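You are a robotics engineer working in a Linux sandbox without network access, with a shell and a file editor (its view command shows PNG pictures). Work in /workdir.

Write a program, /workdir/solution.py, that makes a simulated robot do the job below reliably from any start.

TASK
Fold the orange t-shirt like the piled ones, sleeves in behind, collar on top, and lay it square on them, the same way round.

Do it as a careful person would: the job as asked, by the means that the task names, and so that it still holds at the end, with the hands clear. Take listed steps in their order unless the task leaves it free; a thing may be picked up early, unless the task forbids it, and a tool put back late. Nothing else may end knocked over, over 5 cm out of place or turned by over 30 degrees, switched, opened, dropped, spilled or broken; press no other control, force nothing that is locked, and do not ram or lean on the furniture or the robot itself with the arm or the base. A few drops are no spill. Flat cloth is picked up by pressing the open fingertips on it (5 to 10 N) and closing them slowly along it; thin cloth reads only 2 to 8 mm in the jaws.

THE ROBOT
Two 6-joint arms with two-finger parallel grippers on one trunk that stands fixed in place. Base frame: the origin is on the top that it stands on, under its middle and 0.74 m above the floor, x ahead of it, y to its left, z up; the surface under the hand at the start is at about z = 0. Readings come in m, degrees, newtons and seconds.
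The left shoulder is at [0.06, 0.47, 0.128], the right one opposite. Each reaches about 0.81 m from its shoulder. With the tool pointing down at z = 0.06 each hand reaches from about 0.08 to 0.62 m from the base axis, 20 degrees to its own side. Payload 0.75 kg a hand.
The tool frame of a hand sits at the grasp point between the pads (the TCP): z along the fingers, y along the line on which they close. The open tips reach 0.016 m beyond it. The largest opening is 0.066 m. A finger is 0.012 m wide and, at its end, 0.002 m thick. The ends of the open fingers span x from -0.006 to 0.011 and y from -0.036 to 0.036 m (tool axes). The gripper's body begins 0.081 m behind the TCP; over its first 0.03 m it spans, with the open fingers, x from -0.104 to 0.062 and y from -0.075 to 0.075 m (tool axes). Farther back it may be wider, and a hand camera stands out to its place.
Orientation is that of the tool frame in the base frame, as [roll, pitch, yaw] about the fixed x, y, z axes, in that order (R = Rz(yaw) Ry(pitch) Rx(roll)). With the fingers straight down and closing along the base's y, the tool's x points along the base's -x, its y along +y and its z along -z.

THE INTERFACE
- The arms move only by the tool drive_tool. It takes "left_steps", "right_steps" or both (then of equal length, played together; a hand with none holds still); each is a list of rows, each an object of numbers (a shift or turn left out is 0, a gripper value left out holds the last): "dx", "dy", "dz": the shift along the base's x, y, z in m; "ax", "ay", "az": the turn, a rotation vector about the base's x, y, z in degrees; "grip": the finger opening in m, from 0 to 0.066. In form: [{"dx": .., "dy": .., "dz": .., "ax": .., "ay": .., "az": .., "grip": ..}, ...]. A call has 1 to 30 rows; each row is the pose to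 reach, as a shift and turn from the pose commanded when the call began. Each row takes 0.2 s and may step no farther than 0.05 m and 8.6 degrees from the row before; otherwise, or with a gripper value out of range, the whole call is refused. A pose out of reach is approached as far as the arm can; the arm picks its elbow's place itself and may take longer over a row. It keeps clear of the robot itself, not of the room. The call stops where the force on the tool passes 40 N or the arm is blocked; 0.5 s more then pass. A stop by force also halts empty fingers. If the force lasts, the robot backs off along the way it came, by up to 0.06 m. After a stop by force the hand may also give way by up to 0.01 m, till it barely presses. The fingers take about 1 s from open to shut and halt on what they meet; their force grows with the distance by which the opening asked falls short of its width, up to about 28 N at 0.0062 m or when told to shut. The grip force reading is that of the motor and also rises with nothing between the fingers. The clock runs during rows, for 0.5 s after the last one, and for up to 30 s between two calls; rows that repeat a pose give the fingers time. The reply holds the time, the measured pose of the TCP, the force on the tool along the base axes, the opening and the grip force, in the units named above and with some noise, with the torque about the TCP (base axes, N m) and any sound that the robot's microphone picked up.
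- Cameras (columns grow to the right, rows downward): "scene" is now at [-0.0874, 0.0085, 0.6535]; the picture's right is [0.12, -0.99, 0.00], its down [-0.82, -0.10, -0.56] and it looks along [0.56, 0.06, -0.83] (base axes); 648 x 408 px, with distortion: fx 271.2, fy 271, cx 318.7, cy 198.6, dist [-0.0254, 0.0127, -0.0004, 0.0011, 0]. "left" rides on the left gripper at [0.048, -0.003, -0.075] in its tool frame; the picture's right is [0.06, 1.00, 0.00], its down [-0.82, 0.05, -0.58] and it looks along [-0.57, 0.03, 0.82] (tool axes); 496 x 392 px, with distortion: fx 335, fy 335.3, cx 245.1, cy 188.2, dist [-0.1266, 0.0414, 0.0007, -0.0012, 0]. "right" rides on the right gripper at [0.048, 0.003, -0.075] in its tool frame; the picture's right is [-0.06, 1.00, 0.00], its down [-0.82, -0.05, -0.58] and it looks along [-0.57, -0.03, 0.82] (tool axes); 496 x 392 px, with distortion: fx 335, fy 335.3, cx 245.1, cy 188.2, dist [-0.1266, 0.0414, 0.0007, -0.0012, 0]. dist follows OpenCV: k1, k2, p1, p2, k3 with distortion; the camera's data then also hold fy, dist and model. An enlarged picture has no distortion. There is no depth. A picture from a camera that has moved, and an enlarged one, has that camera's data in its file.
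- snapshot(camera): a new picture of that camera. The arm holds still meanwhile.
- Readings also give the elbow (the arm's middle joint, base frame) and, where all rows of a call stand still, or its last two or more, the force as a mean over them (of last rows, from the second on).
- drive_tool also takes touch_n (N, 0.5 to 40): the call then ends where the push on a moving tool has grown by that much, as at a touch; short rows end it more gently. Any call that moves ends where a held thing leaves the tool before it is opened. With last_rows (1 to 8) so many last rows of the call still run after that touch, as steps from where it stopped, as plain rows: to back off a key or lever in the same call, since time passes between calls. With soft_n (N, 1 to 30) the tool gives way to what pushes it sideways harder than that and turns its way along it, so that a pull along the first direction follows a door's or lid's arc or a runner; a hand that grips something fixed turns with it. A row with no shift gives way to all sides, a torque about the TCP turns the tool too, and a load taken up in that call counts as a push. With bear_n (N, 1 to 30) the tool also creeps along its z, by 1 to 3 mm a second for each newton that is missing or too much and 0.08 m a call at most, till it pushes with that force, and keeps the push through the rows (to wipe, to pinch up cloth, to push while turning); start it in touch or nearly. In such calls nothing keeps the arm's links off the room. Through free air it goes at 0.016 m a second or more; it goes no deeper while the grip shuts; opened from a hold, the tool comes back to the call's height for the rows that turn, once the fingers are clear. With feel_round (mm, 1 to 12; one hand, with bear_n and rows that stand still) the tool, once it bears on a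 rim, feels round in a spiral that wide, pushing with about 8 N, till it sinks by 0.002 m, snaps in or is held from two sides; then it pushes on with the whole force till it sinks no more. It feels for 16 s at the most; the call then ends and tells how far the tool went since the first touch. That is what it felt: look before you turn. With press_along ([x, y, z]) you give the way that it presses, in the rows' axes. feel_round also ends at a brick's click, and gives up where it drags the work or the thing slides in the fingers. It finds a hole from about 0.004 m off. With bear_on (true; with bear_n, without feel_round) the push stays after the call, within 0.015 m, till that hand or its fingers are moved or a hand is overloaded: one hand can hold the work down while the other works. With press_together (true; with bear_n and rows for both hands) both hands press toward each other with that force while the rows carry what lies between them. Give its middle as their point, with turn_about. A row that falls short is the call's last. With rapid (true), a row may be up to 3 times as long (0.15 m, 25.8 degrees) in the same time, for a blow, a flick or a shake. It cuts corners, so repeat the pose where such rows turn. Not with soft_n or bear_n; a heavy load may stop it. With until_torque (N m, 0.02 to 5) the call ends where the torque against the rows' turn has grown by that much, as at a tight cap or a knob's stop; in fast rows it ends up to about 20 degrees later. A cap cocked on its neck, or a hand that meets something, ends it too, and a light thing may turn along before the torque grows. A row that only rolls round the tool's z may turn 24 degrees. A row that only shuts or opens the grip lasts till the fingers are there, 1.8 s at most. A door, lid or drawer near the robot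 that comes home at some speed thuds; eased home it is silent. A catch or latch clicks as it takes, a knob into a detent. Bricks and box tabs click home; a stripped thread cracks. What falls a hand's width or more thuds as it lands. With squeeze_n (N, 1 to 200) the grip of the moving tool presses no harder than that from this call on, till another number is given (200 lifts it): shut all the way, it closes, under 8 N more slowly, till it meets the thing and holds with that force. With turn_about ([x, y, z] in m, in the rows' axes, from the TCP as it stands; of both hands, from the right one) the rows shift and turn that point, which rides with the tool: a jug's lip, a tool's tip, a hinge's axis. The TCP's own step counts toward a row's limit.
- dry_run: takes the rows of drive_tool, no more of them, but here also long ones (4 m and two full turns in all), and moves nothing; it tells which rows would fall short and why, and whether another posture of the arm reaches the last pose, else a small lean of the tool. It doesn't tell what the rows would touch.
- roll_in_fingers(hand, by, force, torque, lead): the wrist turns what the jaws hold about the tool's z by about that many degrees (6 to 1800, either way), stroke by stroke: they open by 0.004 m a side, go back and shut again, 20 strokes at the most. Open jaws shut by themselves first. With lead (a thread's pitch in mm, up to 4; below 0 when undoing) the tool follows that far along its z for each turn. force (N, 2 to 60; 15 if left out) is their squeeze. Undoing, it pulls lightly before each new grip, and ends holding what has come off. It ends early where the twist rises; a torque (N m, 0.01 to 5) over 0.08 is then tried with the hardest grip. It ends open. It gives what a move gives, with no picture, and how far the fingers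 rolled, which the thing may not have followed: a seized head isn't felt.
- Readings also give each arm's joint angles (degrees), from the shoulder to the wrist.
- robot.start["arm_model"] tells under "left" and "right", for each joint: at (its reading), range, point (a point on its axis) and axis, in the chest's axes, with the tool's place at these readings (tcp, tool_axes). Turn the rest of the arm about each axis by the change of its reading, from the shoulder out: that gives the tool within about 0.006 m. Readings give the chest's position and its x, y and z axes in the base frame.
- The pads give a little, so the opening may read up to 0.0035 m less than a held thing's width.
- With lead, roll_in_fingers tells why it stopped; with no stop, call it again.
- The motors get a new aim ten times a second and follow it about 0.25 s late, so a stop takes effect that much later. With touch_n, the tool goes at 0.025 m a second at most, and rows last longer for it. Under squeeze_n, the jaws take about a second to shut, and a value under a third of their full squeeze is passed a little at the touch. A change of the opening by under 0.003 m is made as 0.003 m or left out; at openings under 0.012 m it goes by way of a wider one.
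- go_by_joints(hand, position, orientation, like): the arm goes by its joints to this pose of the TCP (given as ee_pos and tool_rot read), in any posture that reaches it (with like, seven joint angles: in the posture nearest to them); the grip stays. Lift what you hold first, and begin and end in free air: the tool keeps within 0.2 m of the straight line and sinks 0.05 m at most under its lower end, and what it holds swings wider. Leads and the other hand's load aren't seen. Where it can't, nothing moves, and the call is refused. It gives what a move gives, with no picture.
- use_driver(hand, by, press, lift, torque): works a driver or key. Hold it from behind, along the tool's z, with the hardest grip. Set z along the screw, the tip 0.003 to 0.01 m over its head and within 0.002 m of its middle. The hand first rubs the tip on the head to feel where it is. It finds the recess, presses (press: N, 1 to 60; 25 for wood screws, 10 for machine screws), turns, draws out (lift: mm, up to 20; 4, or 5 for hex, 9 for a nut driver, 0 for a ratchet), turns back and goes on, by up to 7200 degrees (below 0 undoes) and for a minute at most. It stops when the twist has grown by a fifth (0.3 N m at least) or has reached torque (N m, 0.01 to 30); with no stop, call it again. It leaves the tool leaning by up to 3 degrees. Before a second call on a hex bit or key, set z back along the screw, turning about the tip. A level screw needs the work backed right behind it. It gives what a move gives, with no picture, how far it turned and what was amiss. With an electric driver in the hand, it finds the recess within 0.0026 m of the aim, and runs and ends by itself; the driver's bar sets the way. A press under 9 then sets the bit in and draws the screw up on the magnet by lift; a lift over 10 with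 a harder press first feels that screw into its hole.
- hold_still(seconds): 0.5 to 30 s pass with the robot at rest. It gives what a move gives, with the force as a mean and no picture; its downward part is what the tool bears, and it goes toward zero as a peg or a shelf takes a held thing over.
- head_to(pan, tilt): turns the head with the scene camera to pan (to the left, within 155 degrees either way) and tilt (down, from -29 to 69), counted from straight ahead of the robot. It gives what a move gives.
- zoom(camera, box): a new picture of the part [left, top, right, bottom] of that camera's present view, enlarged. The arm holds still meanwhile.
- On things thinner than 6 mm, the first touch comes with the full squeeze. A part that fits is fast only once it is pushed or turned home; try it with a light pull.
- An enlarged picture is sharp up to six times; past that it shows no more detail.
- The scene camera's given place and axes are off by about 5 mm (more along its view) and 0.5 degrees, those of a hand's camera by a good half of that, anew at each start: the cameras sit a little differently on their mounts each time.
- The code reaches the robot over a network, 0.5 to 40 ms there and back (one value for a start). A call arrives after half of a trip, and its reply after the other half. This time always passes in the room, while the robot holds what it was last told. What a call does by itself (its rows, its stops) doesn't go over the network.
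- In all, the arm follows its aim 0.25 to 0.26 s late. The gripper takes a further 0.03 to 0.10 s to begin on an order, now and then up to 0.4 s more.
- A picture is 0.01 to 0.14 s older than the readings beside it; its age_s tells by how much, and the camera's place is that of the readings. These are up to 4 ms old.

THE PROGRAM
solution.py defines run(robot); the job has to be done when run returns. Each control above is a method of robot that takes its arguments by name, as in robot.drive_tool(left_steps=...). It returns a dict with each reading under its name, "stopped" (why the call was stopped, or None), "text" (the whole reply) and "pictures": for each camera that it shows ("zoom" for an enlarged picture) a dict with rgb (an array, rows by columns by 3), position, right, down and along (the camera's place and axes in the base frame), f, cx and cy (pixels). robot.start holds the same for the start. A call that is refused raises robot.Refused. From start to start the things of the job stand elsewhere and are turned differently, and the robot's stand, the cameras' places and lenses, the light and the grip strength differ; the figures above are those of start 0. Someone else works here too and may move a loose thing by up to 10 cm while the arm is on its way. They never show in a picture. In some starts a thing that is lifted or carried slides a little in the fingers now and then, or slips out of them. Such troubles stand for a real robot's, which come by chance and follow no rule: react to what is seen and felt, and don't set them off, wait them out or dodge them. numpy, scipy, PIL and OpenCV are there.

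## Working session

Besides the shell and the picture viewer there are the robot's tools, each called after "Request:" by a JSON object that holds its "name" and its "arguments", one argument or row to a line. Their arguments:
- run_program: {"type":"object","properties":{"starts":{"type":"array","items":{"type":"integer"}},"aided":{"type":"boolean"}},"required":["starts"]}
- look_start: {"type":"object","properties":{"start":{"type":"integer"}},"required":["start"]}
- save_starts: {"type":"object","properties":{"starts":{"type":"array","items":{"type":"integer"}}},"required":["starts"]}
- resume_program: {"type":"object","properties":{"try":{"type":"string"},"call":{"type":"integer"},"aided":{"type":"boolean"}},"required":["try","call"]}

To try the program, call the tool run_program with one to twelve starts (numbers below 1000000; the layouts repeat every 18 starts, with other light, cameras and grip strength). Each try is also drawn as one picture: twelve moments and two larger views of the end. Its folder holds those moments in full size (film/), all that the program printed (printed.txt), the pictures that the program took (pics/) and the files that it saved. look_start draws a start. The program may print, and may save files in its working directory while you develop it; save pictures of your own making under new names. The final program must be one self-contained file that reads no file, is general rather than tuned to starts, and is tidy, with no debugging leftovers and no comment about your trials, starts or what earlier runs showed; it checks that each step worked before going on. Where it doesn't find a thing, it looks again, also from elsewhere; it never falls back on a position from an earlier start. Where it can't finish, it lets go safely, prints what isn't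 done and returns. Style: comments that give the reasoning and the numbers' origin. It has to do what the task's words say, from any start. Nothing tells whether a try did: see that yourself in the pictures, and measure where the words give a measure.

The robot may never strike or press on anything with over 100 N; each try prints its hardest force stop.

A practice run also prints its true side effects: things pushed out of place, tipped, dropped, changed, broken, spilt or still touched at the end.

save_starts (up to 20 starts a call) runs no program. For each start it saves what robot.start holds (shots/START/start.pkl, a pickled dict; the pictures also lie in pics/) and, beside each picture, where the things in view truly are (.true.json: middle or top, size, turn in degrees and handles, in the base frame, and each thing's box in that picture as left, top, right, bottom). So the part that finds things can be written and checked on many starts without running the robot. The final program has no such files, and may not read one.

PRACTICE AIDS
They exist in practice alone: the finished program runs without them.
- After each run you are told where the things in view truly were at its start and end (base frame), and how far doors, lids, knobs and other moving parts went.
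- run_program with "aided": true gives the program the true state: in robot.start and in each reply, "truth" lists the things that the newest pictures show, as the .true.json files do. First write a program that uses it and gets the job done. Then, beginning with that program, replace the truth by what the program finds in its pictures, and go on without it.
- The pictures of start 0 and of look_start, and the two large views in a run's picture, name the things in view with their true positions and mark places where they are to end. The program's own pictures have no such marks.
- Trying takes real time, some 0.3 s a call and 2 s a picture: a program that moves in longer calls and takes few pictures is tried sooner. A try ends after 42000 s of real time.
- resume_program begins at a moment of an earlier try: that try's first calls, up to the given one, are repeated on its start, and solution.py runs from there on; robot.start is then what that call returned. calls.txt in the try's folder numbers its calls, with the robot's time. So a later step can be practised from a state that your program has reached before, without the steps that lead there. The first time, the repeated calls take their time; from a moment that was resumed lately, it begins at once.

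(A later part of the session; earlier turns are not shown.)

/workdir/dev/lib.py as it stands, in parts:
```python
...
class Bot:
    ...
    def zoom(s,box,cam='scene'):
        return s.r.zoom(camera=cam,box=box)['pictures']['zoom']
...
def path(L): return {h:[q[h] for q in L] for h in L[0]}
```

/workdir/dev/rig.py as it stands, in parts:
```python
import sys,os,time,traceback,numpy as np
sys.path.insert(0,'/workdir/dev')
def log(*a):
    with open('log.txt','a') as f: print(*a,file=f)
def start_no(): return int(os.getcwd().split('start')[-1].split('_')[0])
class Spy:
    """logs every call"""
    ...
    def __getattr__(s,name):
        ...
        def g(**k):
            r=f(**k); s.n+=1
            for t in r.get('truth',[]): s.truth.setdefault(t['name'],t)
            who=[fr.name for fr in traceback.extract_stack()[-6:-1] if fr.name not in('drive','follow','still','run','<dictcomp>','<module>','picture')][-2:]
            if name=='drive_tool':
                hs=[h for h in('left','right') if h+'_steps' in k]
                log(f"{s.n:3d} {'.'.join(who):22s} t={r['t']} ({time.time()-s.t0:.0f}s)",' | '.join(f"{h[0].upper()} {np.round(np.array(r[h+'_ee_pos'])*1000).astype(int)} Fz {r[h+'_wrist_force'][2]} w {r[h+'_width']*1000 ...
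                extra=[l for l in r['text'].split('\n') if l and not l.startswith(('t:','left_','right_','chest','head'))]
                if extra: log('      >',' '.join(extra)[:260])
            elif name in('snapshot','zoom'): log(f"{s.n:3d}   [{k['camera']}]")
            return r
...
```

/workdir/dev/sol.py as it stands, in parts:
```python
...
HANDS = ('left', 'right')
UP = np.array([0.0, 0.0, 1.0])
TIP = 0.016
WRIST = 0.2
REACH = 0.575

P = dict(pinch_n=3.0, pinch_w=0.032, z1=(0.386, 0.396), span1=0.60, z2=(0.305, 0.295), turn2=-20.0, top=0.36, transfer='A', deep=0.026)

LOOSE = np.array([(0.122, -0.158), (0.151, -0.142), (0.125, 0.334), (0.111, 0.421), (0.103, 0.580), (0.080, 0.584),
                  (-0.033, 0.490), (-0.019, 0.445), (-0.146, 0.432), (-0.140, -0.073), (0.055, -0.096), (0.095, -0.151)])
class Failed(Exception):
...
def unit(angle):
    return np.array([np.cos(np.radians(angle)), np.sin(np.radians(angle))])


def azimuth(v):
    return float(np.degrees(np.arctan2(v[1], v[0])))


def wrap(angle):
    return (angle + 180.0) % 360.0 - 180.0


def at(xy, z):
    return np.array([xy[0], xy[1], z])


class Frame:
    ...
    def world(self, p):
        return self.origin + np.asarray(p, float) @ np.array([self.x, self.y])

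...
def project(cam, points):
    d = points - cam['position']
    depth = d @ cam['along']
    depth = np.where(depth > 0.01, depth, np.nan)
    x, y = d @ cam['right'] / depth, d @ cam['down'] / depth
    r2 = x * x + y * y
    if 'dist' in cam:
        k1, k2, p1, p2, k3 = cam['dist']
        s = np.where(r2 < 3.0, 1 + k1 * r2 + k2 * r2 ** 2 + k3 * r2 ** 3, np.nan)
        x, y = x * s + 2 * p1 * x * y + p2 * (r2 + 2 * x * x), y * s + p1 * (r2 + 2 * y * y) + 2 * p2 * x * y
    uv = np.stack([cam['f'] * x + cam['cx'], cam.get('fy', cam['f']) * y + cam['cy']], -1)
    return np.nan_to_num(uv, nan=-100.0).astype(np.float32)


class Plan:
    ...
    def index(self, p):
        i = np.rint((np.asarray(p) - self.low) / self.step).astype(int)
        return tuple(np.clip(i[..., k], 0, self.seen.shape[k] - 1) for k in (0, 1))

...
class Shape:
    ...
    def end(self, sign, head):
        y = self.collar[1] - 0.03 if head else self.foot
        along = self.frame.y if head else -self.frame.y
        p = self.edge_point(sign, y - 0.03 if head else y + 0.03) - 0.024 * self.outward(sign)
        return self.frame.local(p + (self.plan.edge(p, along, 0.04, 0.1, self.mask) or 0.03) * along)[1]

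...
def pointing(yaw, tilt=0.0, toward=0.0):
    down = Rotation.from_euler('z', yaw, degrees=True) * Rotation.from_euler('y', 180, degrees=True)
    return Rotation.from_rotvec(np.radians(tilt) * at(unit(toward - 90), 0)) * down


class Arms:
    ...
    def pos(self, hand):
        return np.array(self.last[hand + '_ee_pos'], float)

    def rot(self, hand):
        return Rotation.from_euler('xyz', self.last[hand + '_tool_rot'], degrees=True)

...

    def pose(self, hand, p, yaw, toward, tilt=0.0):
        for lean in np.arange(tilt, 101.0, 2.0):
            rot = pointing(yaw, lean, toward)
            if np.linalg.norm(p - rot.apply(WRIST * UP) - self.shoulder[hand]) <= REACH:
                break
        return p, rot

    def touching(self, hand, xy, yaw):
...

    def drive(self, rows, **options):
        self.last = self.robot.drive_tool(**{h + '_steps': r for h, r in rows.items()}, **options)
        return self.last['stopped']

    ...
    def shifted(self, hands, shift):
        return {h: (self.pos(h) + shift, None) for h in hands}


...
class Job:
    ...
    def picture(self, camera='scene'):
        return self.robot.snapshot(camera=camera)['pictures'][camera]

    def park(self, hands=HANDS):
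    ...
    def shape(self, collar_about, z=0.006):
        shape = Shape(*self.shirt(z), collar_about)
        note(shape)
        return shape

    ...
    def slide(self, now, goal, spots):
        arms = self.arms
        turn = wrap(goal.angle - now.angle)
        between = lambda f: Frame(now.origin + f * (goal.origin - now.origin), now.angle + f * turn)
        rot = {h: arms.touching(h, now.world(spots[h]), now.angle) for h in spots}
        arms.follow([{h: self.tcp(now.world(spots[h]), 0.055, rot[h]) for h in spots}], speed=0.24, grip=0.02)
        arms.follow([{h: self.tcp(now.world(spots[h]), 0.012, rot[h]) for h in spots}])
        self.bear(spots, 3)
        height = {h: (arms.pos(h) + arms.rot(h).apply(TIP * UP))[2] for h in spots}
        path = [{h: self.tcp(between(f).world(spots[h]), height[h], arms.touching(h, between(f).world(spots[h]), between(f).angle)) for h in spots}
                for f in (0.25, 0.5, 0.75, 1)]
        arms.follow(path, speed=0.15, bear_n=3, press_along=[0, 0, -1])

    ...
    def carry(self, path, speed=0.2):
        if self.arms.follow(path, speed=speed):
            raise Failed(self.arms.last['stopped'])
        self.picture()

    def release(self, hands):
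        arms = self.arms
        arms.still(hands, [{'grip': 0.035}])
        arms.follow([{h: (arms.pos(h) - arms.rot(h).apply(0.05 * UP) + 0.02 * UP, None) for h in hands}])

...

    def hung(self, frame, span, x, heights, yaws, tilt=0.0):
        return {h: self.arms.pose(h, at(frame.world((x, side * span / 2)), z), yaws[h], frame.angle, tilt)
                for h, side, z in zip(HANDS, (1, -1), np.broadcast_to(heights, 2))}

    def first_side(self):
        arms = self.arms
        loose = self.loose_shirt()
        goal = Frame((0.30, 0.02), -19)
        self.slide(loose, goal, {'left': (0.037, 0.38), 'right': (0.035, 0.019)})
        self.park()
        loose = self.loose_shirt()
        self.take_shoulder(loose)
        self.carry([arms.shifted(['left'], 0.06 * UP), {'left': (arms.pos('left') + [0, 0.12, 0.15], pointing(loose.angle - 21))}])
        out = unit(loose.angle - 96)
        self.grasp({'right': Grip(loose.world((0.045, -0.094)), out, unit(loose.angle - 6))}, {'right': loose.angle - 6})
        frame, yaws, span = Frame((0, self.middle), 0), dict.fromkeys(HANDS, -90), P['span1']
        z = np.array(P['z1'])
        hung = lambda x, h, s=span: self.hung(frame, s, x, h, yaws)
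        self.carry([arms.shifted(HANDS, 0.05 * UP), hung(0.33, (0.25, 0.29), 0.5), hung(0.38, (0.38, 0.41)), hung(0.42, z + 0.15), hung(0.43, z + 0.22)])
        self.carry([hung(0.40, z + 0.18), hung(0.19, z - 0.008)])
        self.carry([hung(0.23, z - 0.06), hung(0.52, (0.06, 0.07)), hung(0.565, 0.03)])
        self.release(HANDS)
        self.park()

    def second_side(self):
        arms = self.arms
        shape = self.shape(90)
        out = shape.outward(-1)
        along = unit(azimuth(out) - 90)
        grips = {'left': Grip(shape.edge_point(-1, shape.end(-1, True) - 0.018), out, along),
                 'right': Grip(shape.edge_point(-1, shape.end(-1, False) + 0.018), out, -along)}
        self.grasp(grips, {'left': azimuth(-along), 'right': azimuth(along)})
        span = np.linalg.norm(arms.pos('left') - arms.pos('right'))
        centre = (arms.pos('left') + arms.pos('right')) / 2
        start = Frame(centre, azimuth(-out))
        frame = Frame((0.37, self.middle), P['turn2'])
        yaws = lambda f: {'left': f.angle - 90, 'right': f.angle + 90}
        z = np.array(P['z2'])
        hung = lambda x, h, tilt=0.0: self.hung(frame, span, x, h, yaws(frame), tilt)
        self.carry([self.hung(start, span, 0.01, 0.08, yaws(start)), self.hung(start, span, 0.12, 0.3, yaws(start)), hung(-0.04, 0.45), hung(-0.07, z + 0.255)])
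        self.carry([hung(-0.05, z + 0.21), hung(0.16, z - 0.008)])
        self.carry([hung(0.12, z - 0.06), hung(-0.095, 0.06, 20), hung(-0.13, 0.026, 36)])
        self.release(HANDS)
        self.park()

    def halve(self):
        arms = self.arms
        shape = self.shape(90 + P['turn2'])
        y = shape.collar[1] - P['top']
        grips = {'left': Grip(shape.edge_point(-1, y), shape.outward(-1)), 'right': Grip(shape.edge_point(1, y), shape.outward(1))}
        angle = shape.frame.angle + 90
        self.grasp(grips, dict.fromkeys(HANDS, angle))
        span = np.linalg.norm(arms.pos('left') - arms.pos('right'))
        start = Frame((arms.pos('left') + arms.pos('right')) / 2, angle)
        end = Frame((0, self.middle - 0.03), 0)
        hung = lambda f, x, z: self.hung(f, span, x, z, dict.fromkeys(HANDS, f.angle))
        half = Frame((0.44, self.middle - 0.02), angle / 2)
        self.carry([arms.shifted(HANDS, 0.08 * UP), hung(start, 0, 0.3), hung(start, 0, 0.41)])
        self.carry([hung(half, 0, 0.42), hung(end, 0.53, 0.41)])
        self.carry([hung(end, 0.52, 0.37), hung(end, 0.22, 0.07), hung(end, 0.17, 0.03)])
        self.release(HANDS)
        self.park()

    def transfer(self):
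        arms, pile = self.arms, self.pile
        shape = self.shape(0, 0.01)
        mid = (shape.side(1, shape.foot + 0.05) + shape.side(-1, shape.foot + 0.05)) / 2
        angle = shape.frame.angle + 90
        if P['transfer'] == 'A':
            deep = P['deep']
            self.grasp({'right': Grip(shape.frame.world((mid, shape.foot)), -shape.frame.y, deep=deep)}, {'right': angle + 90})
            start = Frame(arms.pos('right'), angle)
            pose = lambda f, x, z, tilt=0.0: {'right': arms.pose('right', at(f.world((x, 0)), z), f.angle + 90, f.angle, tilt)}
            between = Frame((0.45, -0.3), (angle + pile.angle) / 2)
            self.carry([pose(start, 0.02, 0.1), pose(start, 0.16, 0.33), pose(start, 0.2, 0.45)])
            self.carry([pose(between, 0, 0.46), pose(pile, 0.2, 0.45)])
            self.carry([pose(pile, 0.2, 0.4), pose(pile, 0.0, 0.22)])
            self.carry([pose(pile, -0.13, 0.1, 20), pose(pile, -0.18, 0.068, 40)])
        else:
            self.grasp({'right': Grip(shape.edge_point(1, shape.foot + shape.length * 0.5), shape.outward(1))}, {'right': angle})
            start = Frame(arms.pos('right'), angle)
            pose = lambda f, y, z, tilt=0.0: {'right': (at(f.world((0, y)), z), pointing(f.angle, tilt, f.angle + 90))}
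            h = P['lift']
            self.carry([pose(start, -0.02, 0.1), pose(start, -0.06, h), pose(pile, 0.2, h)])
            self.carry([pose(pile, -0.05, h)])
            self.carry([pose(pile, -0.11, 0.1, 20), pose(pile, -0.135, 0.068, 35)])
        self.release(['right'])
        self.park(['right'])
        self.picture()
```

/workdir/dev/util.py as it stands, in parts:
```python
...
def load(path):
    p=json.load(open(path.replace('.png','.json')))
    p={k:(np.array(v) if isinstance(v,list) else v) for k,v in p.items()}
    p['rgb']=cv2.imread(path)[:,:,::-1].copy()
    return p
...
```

View /workdir/view/s.png

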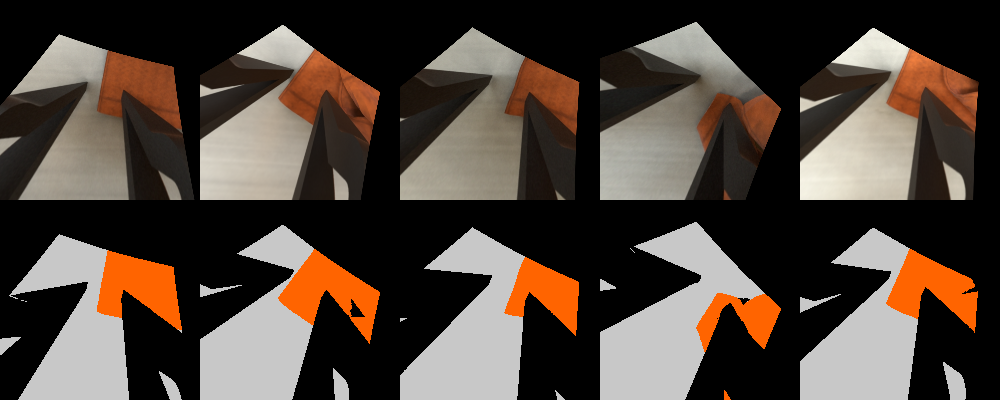

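```bash
cd /workdir; python3 - <<'E'
s=open('dev/sol.py').read()
s=s.replace('''    def pose(self, hand, p, yaw, toward, tilt=0.0):
        for lean in np.arange(tilt, 101.0, 2.0):
            rot = pointing(yaw, lean, toward)
            if np.linalg.norm(p - rot.apply(WRIST * UP) - self.shoulder[hand]) <= REACH:
                break
        return p, rot
''','''    def tip(self, hand):
        return self.pos(hand) + self.rot(hand).apply(TIP * UP)

    def pose(self, hand, tip, yaw, toward=None, tilt=0.0):
        if toward is None:
            toward = azimuth(tip - self.shoulder[hand])
        for lean in np.arange(tilt, 101.0, 2.0):
            rot = pointing(yaw, lean, toward)
            if np.linalg.norm(tip - rot.apply((WRIST + TIP) * UP) - self.shoulder[hand]) <= REACH:
                break
        return tip - rot.apply(TIP * UP), rot
''')
s=s.replace("z1=(0.386, 0.396), span1=0.60, z2=(0.305, 0.295)","z1=(0.37, 0.38), span1=0.60, z2=(0.29, 0.28)")
s=s.replace('''yaws, tilt=0.0):
        return {h: self.arms.pose(h, at(frame.world((x, side * span / 2)), z), yaws[h], frame.angle, tilt)''','''yaws, tilt=0.0, square=True):
        return {h: self.arms.pose(h, at(frame.world((x, side * span / 2)), z), yaws[h], frame.angle if square else None, tilt)''')
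s=s.replace("hung(0.52, (0.06, 0.07)), hung(0.565, 0.03)]","hung(0.52, (0.045, 0.055)), hung(0.565, 0.014)]")
s=s.replace("hung(-0.095, 0.06, 20), hung(-0.13, 0.026, 36)]","hung(-0.09, 0.045, 20), hung(-0.125, 0.012, 36)]")
s=s.replace("arms.pos('left') - arms.pos('right')","arms.tip('left') - arms.tip('right')").replace("(arms.pos('left') + arms.pos('right')) / 2","(arms.tip('left') + arms.tip('right')) / 2")
s=s.replace("(arms.pos(h) + arms.rot(h).apply(TIP * UP))[2]","arms.tip(h)[2]")
a=s.index("        hung = lambda f, x, z: self.hung(f, span"); b=s.index("        self.release(HANDS)\n        self.park()\n\n    def transfer")
s=s[:a]+'''        hung = lambda f, x, z: self.hung(f, span, x, z, dict.fromkeys(HANDS, f.angle), square=False)
        part = lambda f: Frame(start.origin + f * (end.world((0.5, 0)) - start.origin), (1 - f) * angle)
        self.carry([arms.shifted(HANDS, 0.08 * UP), hung(start, 0, 0.22), hung(part(0.3), 0, 0.34)])
        self.carry([hung(part(0.65), 0, 0.385), hung(end, 0.53, 0.385)])
        self.carry([hung(end, 0.52, 0.35), hung(end, 0.22, 0.055), hung(end, 0.17, 0.016)])
'''+s[b:]
s=s.replace("start = Frame(arms.pos('right'), angle)","start = Frame(arms.tip('right'), angle)")
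s=s.replace("pose(start, 0.2, 0.45)])","pose(start, 0.2, 0.42)])").replace("pose(between, 0, 0.46), pose(pile, 0.2, 0.45)","pose(between, 0, 0.44), pose(pile, 0.2, 0.43)")
s=s.replace("pose(pile, 0.2, 0.4), pose(pile, 0.0, 0.22)","pose(pile, 0.2, 0.385), pose(pile, 0.0, 0.205)").replace("pose(pile, -0.13, 0.1, 20), pose(pile, -0.18, 0.068, 40)","pose(pile, -0.12, 0.09, 20), pose(pile, -0.165, 0.054, 36)")
open('dev/sol.py','w').write(s)
E
cat > dev/mock.py <<'E'
import sys,pickle,numpy as np,cv2
sys.path.insert(0,'/workdir/dev')
from scipy.spatial.transform import Rotation as Rot
def ik(sh,p,R):
    w=p-R.apply([0,0,0.2])-sh; az=np.arctan2(w[1],w[0]); r=np.hypot(w[0],w[1]); d=np.linalg.norm(w); a,b=0.306,0.30
    if d>a+b-0.005: return 'far %.3f'%d
    el=np.degrees(np.pi-np.arccos((a*a+b*b-d*d)/(2*a*b))); up=np.arctan2(w[2],r)+np.arccos((a*a+d*d-b*b)/(2*a*d))
    j2=90-np.degrees(up)-10   # from vertical, approx offset
    fa=up-np.radians(el); f=np.array([np.cos(az)*np.cos(fa),np.sin(az)*np.cos(fa),np.sin(fa)]); z=R.apply([0,0,1])
    j6=np.degrees(np.arccos(np.clip(f@z,-1,1)))
    side=np.array([-np.sin(az),np.cos(az),0]); n=np.cross(f,z); n/=np.linalg.norm(n)+1e-9
    j5=np.degrees(np.arctan2(np.cross(side,n)@f,side@n)); y=R.apply([0,1,0]); j7=np.degrees(np.arctan2(np.cross(n,y)@z,n@y))
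    out=[]
    if j6>120: out.append('pitch %.0f'%j6)
    if j6<15: out.append('wrist straight %.0f'%j6)
    if abs(j7)>160: out.append('roll %.0f'%j7)
    if abs(j5)>120: out.append('j5 %.0f'%j5)
    if j2<-70 or el>165: out.append('j2 %.0f el %.0f'%(j2,el))
    return ' '.join(out)
class Mock:
    class Refused(Exception): pass
    def __init__(s,n=8):
        s.start=pickle.load(open(f'/workdir/shots/{n}/start.pkl','rb')); s.t=0; s.polys=[]
        s.p={h:np.array(s.start[h+'_ee_pos']) for h in('left','right')}; s.R={h:Rot.from_euler('xyz',s.start[h+'_tool_rot'],degrees=True) for h in s.p}
        s.w=dict.fromkeys(s.p,0.066); s.f=dict.fromkeys(s.p,0); s.head=(0,50)
    def reply(s):
        r=dict(stopped=None,text='',t=round(s.t,1))
        for h in s.p: r.update({h+'_ee_pos':s.p[h].copy(),h+'_tool_rot':s.R[h].as_euler('xyz',degrees=True),h+'_width':s.w[h],h+'_gripper_force':0,h+'_wrist_force':[0,0,s.f[h]]})
        return r
    def head_to(s,pan,tilt): s.head=(pan,tilt); s.t+=1; return s.reply()
    def hold_still(s,seconds): s.t+=seconds; return s.reply()
    def drive_tool(s,**k):
        for h in s.p:
            rows=k.get(h+'_steps')
            if not rows: continue
            assert len(rows)<=30; p0,R0=s.p[h],s.R[h]; bad=[]
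            for r in rows:
                p=p0+[r.get(a,0) for a in('dx','dy','dz')]; R=Rot.from_rotvec([r.get(a,0) for a in('ax','ay','az')],degrees=True)*R0
                assert np.linalg.norm(p-s.p[h])<=0.05 and np.degrees((R*s.R[h].inv()).magnitude())<=8.6
                s.p[h],s.R[h]=p,R
                if 'grip' in r: assert 0<=r['grip']<=0.066; s.w[h]=max(r['grip'],0.0025)
                e=ik(np.array([0.06,0.47 if h=='left' else -0.47,0.128]),p,R)
                if e: bad.append(f'{p.round(2)} {e}')
            if bad: print('   !!',h,len(bad),bad[0],'...',bad[-1])
            s.f[h]=k.get('bear_n',0); n=len(rows)
        s.t+=0.5+0.2*n; return s.reply()
    def snapshot(s,camera):
        c=dict(s.start['pictures'][camera])
        if camera=='scene':
            R=Rot.from_euler('ZY',s.head,degrees=True); c.update(along=R.apply([1,0,0]),right=R.apply([0,-1,0]),down=R.apply([0,0,-1]))
        else:
            R=s.R[camera]; c.update(position=s.p[camera]+R.apply([0.048,0,-0.075]),right=R.apply([0,1,0]),down=R.apply([-0.819,0,-0.574]),along=R.apply([-0.574,0,0.819]))
        c.pop('dist'); H,W=c['rgb'].shape[:2]; u,v=np.meshgrid(np.arange(W),np.arange(H))
        d=c['along']+((u-c['cx'])/c['f'])[...,None]*c['right']+((v-c['cy'])/c['fy'])[...,None]*c['down']
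        im=np.full((H,W,3),200,np.uint8)
        for poly,z in s.polys:
            m=np.zeros((2400,2400),np.uint8); cv2.fillPoly(m,[((np.array(poly)+1.2)*1000).astype(np.int32)],1)
            t=(z-c['position'][2])/np.minimum(d[...,2],-1e-3); q=np.clip(((c['position']+t[...,None]*d)[...,:2]+1.2)*1000,0,2399).astype(int)
            im[m[q[...,1],q[...,0]]>0]=(200,100,52)
        c['rgb']=im; r=s.reply(); r['pictures']={camera:c}; return r
def strip(w0,w1,L):
    "x across, y to the collar (0 at the tips)"
    return np.array([(-w0,-L),(w1,-L),(w1,-0.036),(0.093,-0.017),(0.077,0),(0.04,-0.022),(-0.04,-0.022),(-0.077,0),(-0.093,-0.017),(-w0,-0.036)])
E
cat > solution.py <<'E'
import sys; sys.path.insert(0,'/workdir/dev')
import rig, sol, traceback, numpy as np
V={0:dict(),
   1:dict(pinch_n=2.0,pinch_w=0.04,transfer='B',lift=0.25),
   3:dict(pinch_n=3.0,pinch_w=0.025,deep=0.045),
   6:dict(pinch_n=2.0,pinch_w=0.03,z1=(0.385,0.38),z2=(0.30,0.28)),
   8:dict(pinch_n=4.0,pinch_w=0.025,transfer='B',lift=0.17,turn2=-10.0),
   9:dict(pinch_n=3.0,pinch_w=0.04,z1=(0.37,0.39),z2=(0.28,0.28),span1=0.61),
   13:dict(pinch_n=2.0,pinch_w=0.025,z2=(0.305,0.295),deep=0.018),
   17:dict(pinch_n=3.0,pinch_w=0.03,z1=(0.385,0.395),span1=0.61,deep=0.036)}
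def run(robot):
    sol.note=rig.log; sol.P.update(V.get(rig.start_no(),{})); rig.log(sol.P)
    spy=rig.Spy(robot); job=sol.Job(spy)
    try:
        job.park(); spy.head_to(pan=-45,tilt=42); job.picture(); spy.zoom(camera='scene',box=[190,100,450,290])
        t=spy.truth['folded work t-shirt']; rig.log(t); job.pile=sol.Frame(t['centre'],t['yaw']+90)
        spy.head_to(pan=-5,tilt=50)
        job.first_side(); job.second_side(); job.halve(); job.transfer()
        spy.head_to(pan=-45,tilt=42); job.picture(); spy.zoom(camera='scene',box=[190,100,450,290])
    except Exception:
        rig.log(traceback.format_exc()); job.picture()
E
cat > dev/t2.py <<'E'
import sys; sys.path.insert(0,'/workdir/dev')
import mock,sol,rig; from sol import *
rig.log=print
for tr in 'AB':
    P.update(transfer=tr,lift=0.2)
    m=mock.Mock(); job=Job(rig.Spy(m) if tr=='A' else m); job.pile=Frame((0.45,-0.65),10)
    m.polys=[(Frame((0.44,-0.22),5).world(LOOSE),0.006)]
    old=job.slide
    def slide(now,goal,spots): old(now,goal,spots); m.polys=[(goal.world(LOOSE),0.006)]
    job.slide=slide
    job.park(); job.first_side()
    m.polys=[(Frame((0.35,0.367),0).world(mock.strip(0.143,0.21,0.69)),0.006)]; job.second_side()
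    m.polys=[(Frame((0.37,0),-20).world(mock.strip(0.143,0.143,0.69)+[0,0.367]),0.006)]; job.halve()
    m.polys=[(Frame((0.52,-0.03),-90).world(mock.strip(0.143,0.143,0.365)),0.006)]; job.transfer()
E
python3 dev/t2.py 2>&1 | cut -c1-170
```

```text
  1 park                   t=2.7 (0s) L [240 560 300] Fz 0 w 66.0/0 | R [ 240 -560  300] Fz 0 w 66.0/0 
  2   [scene]
loose Frame([ 0.44 -0.22], 5.0) 1.0
  3 slide.slide            t=5.4 (0s) L [444 162  71] Fz 0 w 20.0/0 | R [ 473 -198   71] Fz 0 w 20.0/0 
  4 slide.slide            t=6.3 (0s) L [444 162  28] Fz 0 w 20.0/0 | R [ 473 -198   28] Fz 0 w 20.0/0 
  5 slide.bear             t=7.8 (0s) L [444 162  28] Fz 3 w 20.0/0 | R [ 473 -198   28] Fz 3 w 20.0/0 
  6 slide.slide            t=10.7 (0s) L [459 367  28] Fz 3 w 20.0/0 | R [336  28  28] Fz 3 w 20.0/0 
  7 first_side.park        t=14.2 (0s) L [240 560 300] Fz 0 w 20.0/0 | R [ 240 -560  300] Fz 0 w 20.0/0 
  8   [scene]
loose Frame([0.3  0.02], -19.0) 1.0
  9 first_side.take_shoulder t=17.3 (0s) L [315  39  66] Fz 0 w 32.0/0 
 10 first_side.take_shoulder t=18.2 (0s) L [315  39  29] Fz 0 w 32.0/0 
 11 take_shoulder.bear     t=19.9 (0s) L [315  39  29] Fz 3.0 w 32.0/0 
 12   [left]
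 13 first_side.take_shoulder t=20.6 (0s) L [315  39  29] Fz 3.0 w 2.5/0 
 14   [left]
  pinch 3.0 0.0025
 15 first_side.carry       t=22.7 (0s) L [315 159 179] Fz 0 w 2.5/0 
 16   [scene]
 17 first_side.grasp       t=25.8 (1s) R [295 -72  56] Fz 0 w 44.0/0 
 18   [right]
  aim right -3.469446951953614e-17 None
 19 first_side.grasp       t=26.7 (1s) R [314 -80  46] Fz 0 w 44.0/0 
 20 first_side.grasp       t=27.6 (1s) R [314 -80  24] Fz 0 w 44.0/0 
 21 grasp.bear             t=28.9 (1s) R [314 -80  24] Fz 5 w 44.0/0 
 22   [right]
 23 first_side.grasp       t=29.6 (1s) R [314 -80  24] Fz 5 w 2.5/0 
 24   [right]
 25 first_side.carry       t=34.9 (1s) L [415 300 594] Fz 0 w 2.5/0 | R [ 414 -300  604] Fz 0 w 2.5/0 
 26   [scene]
   !! right 2 [ 0.21 -0.3   0.41] pitch 121 ... [ 0.19 -0.3   0.39] pitch 122
 27 first_side.carry       t=37.4 (1s) L [190 300 378] Fz 0 w 2.5/0 | R [ 190 -300  388] Fz 0 w 2.5/0 
 28   [scene]
 29 first_side.carry       t=40.7 (1s) L [565 300  30] Fz 0 w 2.5/0 | R [ 565 -300   30] Fz 0 w 2.5/0 
 30   [scene]
 31 first_side.release     t=41.4 (1s) L [565 300  30] Fz 0 w 35.0/0 | R [ 565 -300   30] Fz 0 w 35.0/0 
 32 first_side.release     t=42.3 (1s) L [565 300 100] Fz 0 w 35.0/0 | R [ 565 -300  100] Fz 0 w 35.0/0 
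 33 first_side.park        t=45.4 (1s) L [240 560 300] Fz 0 w 35.0/0 | R [ 240 -560  300] Fz 0 w 35.0/0 
 34   [scene]
Shape Frame([0.382 0.012], -0.0) length 0.692 widths 0.352 0.352 collar->low 0.144 ->high 0.208 notch 0.022 area 0.238
 35 second_side.grasp      t=48.5 (1s) L [209 342  56] Fz 0 w 44.0/0 | R [ 209 -325   56] Fz 0 w 44.0/0 
 36   [left]
  aim left -0.0020000000000000365 0.01699999999999996
 37   [right]
  aim right -0.0010000000000000356 0.01799999999999996
 38 second_side.grasp      t=49.4 (1s) L [211 321  46] Fz 0 w 44.0/0 | R [ 210 -305   46] Fz 0 w 44.0/0 
 39 second_side.grasp      t=50.3 (1s) L [211 321  24] Fz 0 w 44.0/0 | R [ 210 -305   24] Fz 0 w 44.0/0 
 40 grasp.bear             t=51.6 (1s) L [211 321  24] Fz 5 w 44.0/0 | R [ 210 -305   24] Fz 5 w 44.0/0 
 41   [left]
 42   [right]
 43 second_side.grasp      t=52.3 (1s) L [211 321  24] Fz 5 w 2.5/0 | R [ 210 -305   24] Fz 5 w 2.5/0 
 44   [left]
 45   [right]
   !! right 7 [ 0.24 -0.28  0.44] pitch 125 ... [ 0.18 -0.27  0.54] pitch 129
 46 second_side.carry      t=56.8 (1s) L [399 323 553] Fz 0 w 2.5/0 | R [ 184 -265  543] Fz 0 w 2.5/0 
 47   [scene]
   !! right 4 [ 0.19 -0.27  0.53] pitch 130 ... [ 0.23 -0.28  0.47] pitch 125
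 48 second_side.carry      t=59.5 (1s) L [618 243 294] Fz 0 w 2.5/0 | R [ 413 -349  288] Fz 0 w 2.5/0 
 49   [scene]
   !! left 2 [0.36 0.34 0.04] wrist straight 12 ... [0.35 0.34 0.02] wrist straight 4
 50 second_side.carry      t=62.6 (1s) L [351 340  25] Fz 0 w 2.5/0 | R [ 137 -248   25] Fz 0 w 2.5/0 
 51   [scene]
   !! left 1 [0.35 0.34 0.02] wrist straight 4 ... [0.35 0.34 0.02] wrist straight 4
 52 second_side.release    t=63.3 (1s) L [351 340  25] Fz 0 w 35.0/0 | R [ 137 -248   25] Fz 0 w 35.0/0 
   !! left 1 [0.34 0.35 0.06] wrist straight 9 ... [0.34 0.35 0.06] wrist straight 9
 53 second_side.release    t=64.2 (1s) L [323 350  85] Fz 0 w 35.0/0 | R [ 109 -238   85] Fz 0 w 35.0/0 
 54 second_side.park       t=67.9 (1s) L [240 560 300] Fz 0 w 35.0/0 | R [ 240 -560  300] Fz 0 w 35.0/0 
 55   [scene]
Shape Frame([0.374 0.012], -20.0) length 0.691 widths 0.288 0.288 collar->low 0.144 ->high 0.144 notch 0.021 area 0.195
 56 halve.grasp            t=71.2 (1s) L [234  35  56] Fz 0 w 44.0/0 | R [496 -64  55] Fz 0 w 44.0/0 
 57   [left]
  aim left -0.0010000000000000356 None
 58   [right]
  aim right -0.0010000000000000356 None
 59 halve.grasp            t=72.1 (1s) L [242  54  46] Fz 0 w 44.0/0 | R [501 -45  45] Fz 0 w 44.0/0 
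 60 halve.grasp            t=73.0 (1s) L [242  54  24] Fz 0 w 44.0/0 | R [501 -45  23] Fz 0 w 44.0/0 
 61 grasp.bear             t=74.3 (1s) L [242  54  24] Fz 5 w 44.0/0 | R [501 -45  23] Fz 5 w 44.0/0 
 62   [left]
 63   [right]
 64 halve.grasp            t=75.0 (1s) L [242  54  24] Fz 5 w 2.5/0 | R [501 -45  23] Fz 5 w 2.5/0 
 65   [left]
 66   [right]
 67 halve.carry            t=77.5 (1s) L [303  91 355] Fz 0 w 2.5/0 | R [ 507 -103  352] Fz 0 w 2.5/0 
 68   [scene]
 69 halve.carry            t=79.8 (1s) L [520 117 395] Fz 0 w 2.5/0 | R [ 520 -175  396] Fz 0 w 2.5/0 
 70   [scene]
 71 halve.carry            t=83.3 (1s) L [170 109  32] Fz 0 w 2.5/0 | R [ 170 -169   32] Fz 0 w 2.5/0 
 72   [scene]
 73 halve.release          t=84.0 (1s) L [170 109  32] Fz 0 w 35.0/0 | R [ 170 -169   32] Fz 0 w 35.0/0 
 74 halve.release          t=84.9 (1s) L [170 109 102] Fz 0 w 35.0/0 | R [ 170 -169  102] Fz 0 w 35.0/0 
 75 halve.park             t=87.8 (1s) L [240 560 300] Fz 0 w 35.0/0 | R [ 240 -560  300] Fz 0 w 35.0/0 
 76   [scene]
Shape Frame([ 0.326 -0.029], -90.0) length 0.362 widths 0.285 0.285 collar->low 0.143 ->high 0.143 notch 0.022 area 0.099
 77 transfer.grasp         t=90.9 (1s) R [158 -49  56] Fz 0 w 44.0/0 
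 78   [right]
  aim right -0.0010000000000000356 None
 79 transfer.grasp         t=91.8 (1s) R [159 -29  46] Fz 0 w 44.0/0 
 80 transfer.grasp         t=92.7 (1s) R [159 -29  24] Fz 0 w 44.0/0 
 81 grasp.bear             t=94.0 (1s) R [159 -29  24] Fz 5 w 44.0/0 
 82   [right]
 83 transfer.grasp         t=94.7 (1s) R [159 -29  24] Fz 5 w 2.5/0 
 84   [right]
 85 transfer.carry         t=98.0 (1s) R [344 -29 424] Fz 0 w 2.5/0 
 86   [scene]
 87 transfer.carry         t=102.1 (2s) R [ 632 -618  435] Fz 0 w 2.5/0 
 88   [scene]
 89 transfer.carry         t=104.6 (2s) R [ 450 -650  221] Fz 0 w 2.5/0 
 90   [scene]
   !! right 2 [ 0.3  -0.68  0.09] roll -178 ... [ 0.28 -0.68  0.07] roll 160
 91 transfer.carry         t=106.5 (2s) R [ 278 -680   67] Fz 0 w 2.5/0 
 92   [scene]
   !! right 1 [ 0.28 -0.68  0.07] roll 160 ... [ 0.28 -0.68  0.07] roll 160
 93 transfer.release       t=107.2 (2s) R [ 278 -680   67] Fz 0 w 35.0/0 
   !! right 2 [ 0.26 -0.68  0.1 ] roll 165 ... [ 0.25 -0.69  0.13] roll 168
 94 transfer.release       t=108.1 (2s) R [ 249 -685  127] Fz 0 w 35.0/0 
   !! right 3 [ 0.25 -0.69  0.13] roll 168 ... [ 0.25 -0.67  0.15] roll -167
 95 transfer.park          t=111.6 (2s) R [ 240 -560  300] Fz 0 w 35.0/0 
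 96   [scene]
loose Frame([ 0.44 -0.22], 5.0) 1.0
loose Frame([0.3  0.02], -19.0) 1.0
  pinch 3.0 0.0025
  aim right -3.469446951953614e-17 None
   !! right 2 [ 0.21 -0.3   0.41] pitch 121 ... [ 0.19 -0.3   0.39] pitch 122
Shape Frame([0.382 0.012], -0.0) length 0.692 widths 0.352 0.352 collar->low 0.144 ->high 0.208 notch 0.022 area 0.238
  aim left -0.0020000000000000365 0.01699999999999996
  aim right -0.0010000000000000356 0.01799999999999996
   !! right 7 [ 0.24 -0.28  0.44] pitch 125 ... [ 0.18 -0.27  0.54] pitch 129
   !! right 4 [ 0.19 -0.27  0.53] pitch 130 ... [ 0.23 -0.28  0.47] pitch 125
   !! left 2 [0.36 0.34 0.04] wrist straight 12 ... [0.35 0.34 0.02] wrist straight 4
   !! left 1 [0.35 0.34 0.02] wrist straight 4 ... [0.35 0.34 0.02] wrist straight 4
   !! left 1 [0.34 0.35 0.06] wrist straight 9 ... [0.34 0.35 0.06] wrist straight 9
Shape Frame([0.374 0.012], -20.0) length 0.691 widths 0.288 0.288 collar->low 0.144 ->high 0.144 notch 0.021 area 0.195
  aim left -0.0010000000000000356 None
  aim right -0.0010000000000000356 None
Shape Frame([ 0.326 -0.029], -90.0) length 0.362 widths 0.285 0.285 collar->low 0.143 ->high 0.143 notch 0.022 area 0.099
  aim right 0.0009999999999999662 None
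   !! right 1 [ 0.47 -0.78  0.07] far 0.616 ... [ 0.47 -0.78  0.07] far 0.616
   !! right 1 [ 0.47 -0.78  0.07] far 0.616 ... [ 0.47 -0.78  0.07] far 0.616
   !! right 2 [ 0.48 -0.8   0.1 ] far 0.634 ... [ 0.48 -0.81  0.13] far 0.652
   !! right 2 [ 0.48 -0.81  0.13] far 0.652 ... [ 0.45 -0.78  0.15] far 0.613
```

```bash
cd /workdir; python3 - <<'E'
s=open('dev/sol.py').read()
a=s.index("    def pose(self, hand, tip"); b=s.index("    def drive(self")
s=s[:a]+'''    def strain(self, hand, tip, rot):
        along = rot.apply(UP)
        wrist = tip - (WRIST + TIP) * along - self.shoulder[hand]
        far = np.linalg.norm(wrist)
        slope = np.arctan2(wrist[2], np.hypot(*wrist[:2])) - np.arccos(min(1.0, far / (2 * LINK)))
        forearm = at(np.cos(slope) * unit(azimuth(wrist)), np.sin(slope))
        bend = np.degrees(np.arccos(np.clip(forearm @ along, -1, 1)))
        return max(0.0, far - REACH) * 1000 + max(0.0, bend - 116) + max(0.0, 22 - bend)

    def pose(self, hand, tip, yaw, toward=None, tilt=0.0, most=100):
        if toward is None:
            toward = azimuth(tip - self.shoulder[hand])
        lean = min(range(-30, most + 1, 2), key=lambda a: 5 * self.strain(hand, tip, pointing(yaw, a, toward)) + abs(a - tilt))
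        rot = pointing(yaw, lean, toward)
        return tip - rot.apply(TIP * UP), rot

    def touching(self, hand, xy, yaw):
        radial = azimuth(xy - self.shoulder[hand][:2])
        toward = yaw if abs(wrap(radial - yaw)) < 90 else yaw + 180
        rot = self.pose(hand, at(xy, 0.04), yaw, toward, most=52)[1]
        if self.strain(hand, at(xy, 0.04), rot) > 15:
            raise Failed('out of reach')
        return rot

'''+s[b:]
s=s.replace("REACH = 0.575","REACH = 0.575\nLINK = 0.303")
s=s.replace("hung(-0.09, 0.045, 20), hung(-0.125, 0.012, 36)","hung(-0.09, 0.045, 10), hung(-0.125, 0.012, 16)")
s=s.replace("hung(end, 0.53, 0.385)","hung(end, 0.55, 0.385)").replace("hung(end, 0.52, 0.35), hung(end, 0.22, 0.055), hung(end, 0.17, 0.016)","hung(end, 0.54, 0.35), hung(end, 0.24, 0.055), hung(end, 0.195, 0.016)")
s=s.replace("pose(pile, -0.12, 0.09, 20), pose(pile, -0.165, 0.054, 36)","pose(pile, -0.12, 0.09, 0), pose(pile, -0.165, 0.056, 6)")
s=s.replace("{'right': (at(f.world((0, y)), z), pointing(f.angle, tilt, f.angle + 90))}","{'right': arms.pose('right', at(f.world((0, y)), z), f.angle)}")
s=s.replace("pose(pile, -0.11, 0.1, 20), pose(pile, -0.135, 0.068, 35)","pose(pile, -0.105, 0.09), pose(pile, -0.125, 0.054)")
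open('dev/sol.py','w').write(s)
E
python3 dev/t2.py 2>&1 | cut -c1-170 | grep -E "!!|Error|carry|line"
```

```text
 15 first_side.carry       t=22.7 (1s) L [315 159 179] Fz 0 w 2.5/0 
 25 first_side.carry       t=34.9 (1s) L [415 300 594] Fz 0 w 2.5/0 | R [ 414 -300  604] Fz 0 w 2.5/0 
 27 first_side.carry       t=37.2 (1s) L [188 300 378] Fz 0 w 2.5/0 | R [ 187 -300  388] Fz 0 w 2.5/0 
 29 first_side.carry       t=40.5 (1s) L [565 300  30] Fz 0 w 2.5/0 | R [ 565 -300   30] Fz 0 w 2.5/0 
   !! right 7 [ 0.21 -0.28  0.46] pitch 122 ... [ 0.19 -0.27  0.52] pitch 120
 46 second_side.carry      t=57.2 (1s) L [399 323 554] Fz 0 w 2.5/0 | R [ 182 -265  532] Fz 0 w 2.5/0 
   !! right 4 [ 0.19 -0.27  0.52] pitch 120 ... [ 0.2  -0.27  0.5 ] pitch 123
 48 second_side.carry      t=60.3 (1s) L [618 243 294] Fz 0 w 2.5/0 | R [ 413 -349  288] Fz 0 w 2.5/0 
 50 second_side.carry      t=63.2 (1s) L [355 338  27] Fz 0 w 2.5/0 | R [ 141 -250   27] Fz 0 w 2.5/0 
 67 halve.carry            t=77.9 (1s) L [303  91 355] Fz 0 w 2.5/0 | R [ 507 -103  352] Fz 0 w 2.5/0 
 69 halve.carry            t=80.2 (1s) L [539 117 394] Fz 0 w 2.5/0 | R [ 540 -175  395] Fz 0 w 2.5/0 
 71 halve.carry            t=83.7 (2s) L [195 109  32] Fz 0 w 2.5/0 | R [ 195 -169   32] Fz 0 w 2.5/0 
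 85 transfer.carry         t=98.4 (2s) R [344 -29 424] Fz 0 w 2.5/0 
 87 transfer.carry         t=102.5 (2s) R [ 632 -618  436] Fz 0 w 2.5/0 
 89 transfer.carry         t=105.0 (2s) R [ 450 -650  221] Fz 0 w 2.5/0 
 91 transfer.carry         t=106.9 (2s) R [ 286 -679   72] Fz 0 w 2.5/0 
   !! right 7 [ 0.21 -0.28  0.46] pitch 122 ... [ 0.19 -0.27  0.52] pitch 120
   !! right 4 [ 0.19 -0.27  0.52] pitch 120 ... [ 0.2  -0.27  0.5 ] pitch 123
```

```bash
cd /workdir; sed -i 's/turn2=-20.0/turn2=-15.0/; s/hung(-0.04, 0.45), hung(-0.07, z + 0.255)/hung(-0.03, 0.45), hung(-0.05, z + 0.255)/; s/hung(-0.05, z + 0.21), hung(0.16/hung(-0.045, z + 0.21), hung(0.16/' dev/sol.py; python3 dev/t2.py 2>&1 | grep -E "!!|Error|line"
```

```text
(no output)
```

Request:
{"name": "run_program", "arguments": {
  "starts": [0,1,3,6,8,9,13,17],
  "aided": true
}}

```text
start 0: the program ran to its end; ended at 135 s after 108 calls; force stops 0; side effects: none; picture: runs/007_start0/film.png
truly, at the start (base frame, m): work t-shirt middle [0.305, 0.002, 0.007], its own corners (two of the hem, then the upper outer ends) [[0.471, 0.162, 0.002], [0.259, -0.288, 0.002], [0.268, -0.342, 0.008], [0.506, 0.33, 0.018]], the middle of its top edge [0.261, 0.04, 0.01], 46% lying open
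truly, at the end (base frame, m): work t-shirt middle [0.474, -0.586, 0.062], its own corners (two of the hem, then the upper outer ends) [[0.494, -0.499, 0.043], [0.491, -0.555, 0.048], [0.525, -0.666, 0.04], [0.603, -0.658, 0.026]], the middle of its top edge [0.577, -0.558, 0.036], 25% lying open; folded work t-shirt middle [0.38, -0.591, 0.029], turned -99.0 degrees; folded work t-shirt middle [0.394, -0.602, 0.009], turned -101.0 degrees

start 1: the program ran to its end; ended at 77 s after 58 calls; force stops 0; side effects: work tee is still touched; picture: runs/007_start1/film.png
truly, at the start (base frame, m): work t-shirt middle [0.359, -0.02, 0.007], its own corners (two of the hem, then the upper outer ends) [[0.499, 0.163, 0.002], [0.356, -0.313, 0.002], [0.373, -0.365, 0.008], [0.509, 0.335, 0.018]], the middle of its top edge [0.309, 0.012, 0.01], 45% lying open
truly, at the end (base frame, m): work t-shirt middle [0.37, 0.201, 0.007], its own corners (two of the hem, then the upper outer ends) [[0.535, 0.36, 0.002], [0.325, -0.083, 0.002], [0.315, -0.125, 0.006], [0.559, 0.53, 0.019]], the middle of its top edge [0.325, 0.229, 0.01], 45% lying open; folded work t-shirt middle [0.381, -0.633, 0.029], turned -71.0 degrees; folded work t-shirt middle [0.396, -0.637, 0.009], turned -74.0 degrees

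start 3: the program ran to its end; ended at 85 s after 66 calls; force stops 0; side effects: work tee is still touched; picture: runs/007_start3/film.png
truly, at the start (base frame, m): work t-shirt middle [0.417, -0.065, 0.007], its own corners (two of the hem, then the upper outer ends) [[0.574, 0.104, 0.002], [0.386, -0.357, 0.002], [0.398, -0.41, 0.008], [0.599, 0.273, 0.018]], the middle of its top edge [0.37, -0.029, 0.01], 46% lying open; folded work t-shirt middle [0.452, -0.654, 0.029], turned -80.0 degrees; folded work t-shirt middle [0.468, -0.65, 0.009], turned -83.0 degrees
truly, at the end (base frame, m): work t-shirt middle [0.404, -0.281, 0.026], its own corners (two of the hem, then the upper outer ends) [[0.462, -0.168, 0.002], [0.378, -0.312, 0.027], [0.508, -0.304, 0.042], [0.48, -0.134, 0.015]], the middle of its top edge [0.302, -0.213, 0.038], 15% lying open; folded work t-shirt middle [0.452, -0.654, 0.029], turned -80.0 degrees; folded work t-shirt middle [0.468, -0.65, 0.009], turned -83.0 degrees

start 6: the program ran to its end; ended at 131 s after 107 calls; force stops 0; side effects: none; picture: runs/007_start6/film.png
truly, at the start (base frame, m): work t-shirt middle [0.389, 0.047, 0.007], its own corners (two of the hem, then the upper outer ends) [[0.567, 0.191, 0.002], [0.317, -0.238, 0.002], [0.321, -0.292, 0.008], [0.618, 0.356, 0.018]], the middle of its top edge [0.348, 0.089, 0.01], 46% lying open
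truly, at the end (base frame, m): work t-shirt middle [0.523, -0.5, 0.063], its own corners (two of the hem, then the upper outer ends) [[0.613, -0.409, 0.049], [0.49, -0.511, 0.041], [0.541, -0.554, 0.04], [0.628, -0.394, 0.038]], the middle of its top edge [0.601, -0.438, 0.036], 21% lying open; folded work t-shirt middle [0.442, -0.564, 0.029], turned -86.0 degrees; folded work t-shirt middle [0.458, -0.567, 0.009], turned -89.0 degrees

start 8: the program ran to its end; ended at 134 s after 115 calls; force stops 0; side effects: none; picture: runs/007_start8/film.png
truly, at the start (base frame, m): work t-shirt middle [0.433, -0.028, 0.007], its own corners (two of the hem, then the upper outer ends) [[0.519, 0.186, 0.002], [0.509, -0.311, 0.002], [0.54, -0.356, 0.008], [0.482, 0.354, 0.018]], the middle of its top edge [0.377, -0.011, 0.01], 46% lying open; folded work t-shirt middle [0.399, -0.583, 0.029], turned -82.0 degrees; folded work t-shirt middle [0.415, -0.58, 0.009], turned -84.0 degrees
truly, at the end (base frame, m): work t-shirt middle [0.39, -0.405, 0.035], its own corners (two of the hem, then the upper outer ends) [[0.409, -0.139, 0.003], [0.41, -0.42, 0.004], [0.398, -0.613, 0.04], [0.424, -0.21, 0.001]], the middle of its top edge [0.47, -0.405, 0.032], 31% lying open; folded work t-shirt middle [0.399, -0.583, 0.029], turned -82.0 degrees; folded work t-shirt middle [0.415, -0.58, 0.009], turned -84.0 degrees

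start 9: the program ran to its end; ended at 158 s after 127 calls; force stops 0; side effects: none; picture: runs/007_start9/film.png
truly, at the start (base frame, m): work t-shirt middle [0.416, 0.057, 0.007], its own corners (two of the hem, then the upper outer ends) [[0.519, 0.263, 0.002], [0.469, -0.231, 0.002], [0.495, -0.279, 0.008], [0.497, 0.433, 0.018]], the middle of its top edge [0.362, 0.079, 0.01], 46% lying open
truly, at the end (base frame, m): work t-shirt middle [0.484, -0.529, 0.064], its own corners (two of the hem, then the upper outer ends) [[0.556, -0.475, 0.058], [0.429, -0.522, 0.041], [0.558, -0.522, 0.04], [0.57, -0.409, 0.041]], the middle of its top edge [0.609, -0.56, 0.002], 20% lying open; folded work t-shirt middle [0.395, -0.56, 0.029], turned -80.0 degrees; folded work t-shirt middle [0.411, -0.557, 0.009], turned -82.0 degrees

start 13: the program ran to its end; ended at 49 s after 39 calls; force stops 0; side effects: none; picture: runs/007_start13/film.png
truly, at the start (base frame, m): work t-shirt middle [0.364, -0.03, 0.007], its own corners (two of the hem, then the upper outer ends) [[0.559, 0.093, 0.002], [0.259, -0.304, 0.002], [0.257, -0.358, 0.008], [0.627, 0.25, 0.018]], the middle of its top edge [0.328, 0.017, 0.01], 46% lying open
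truly, at the end (base frame, m): work t-shirt middle [0.375, 0.195, 0.007], its own corners (two of the hem, then the upper outer ends) [[0.541, 0.353, 0.002], [0.326, -0.087, 0.002], [0.327, -0.138, 0.007], [0.579, 0.518, 0.018]], the middle of its top edge [0.331, 0.231, 0.01], 45% lying open; folded work t-shirt middle [0.369, -0.636, 0.029], turned -84.0 degrees; folded work t-shirt middle [0.386, -0.636, 0.009], turned -87.0 degrees

start 17: the program ran to its end; ended at 50 s after 33 calls; force stops 0; side effects: work tee is still touched; picture: runs/007_start17/film.png
truly, at the start (base frame, m): work t-shirt middle [0.428, -0.031, 0.007], its own corners (two of the hem, then the upper outer ends) [[0.553, 0.163, 0.002], [0.449, -0.323, 0.002], [0.47, -0.373, 0.008], [0.549, 0.335, 0.018]], the middle of its top edge [0.376, -0.003, 0.01], 45% lying open
truly, at the end (base frame, m): work t-shirt middle [0.26, -0.186, 0.071], its own corners (two of the hem, then the upper outer ends) [[0.242, -0.438, 0.016], [0.21, -0.325, 0.418], [0.208, -0.113, 0.001], [0.423, 0.025, 0.009]], the middle of its top edge [0.23, 0.047, 0.021], 26% lying open
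```

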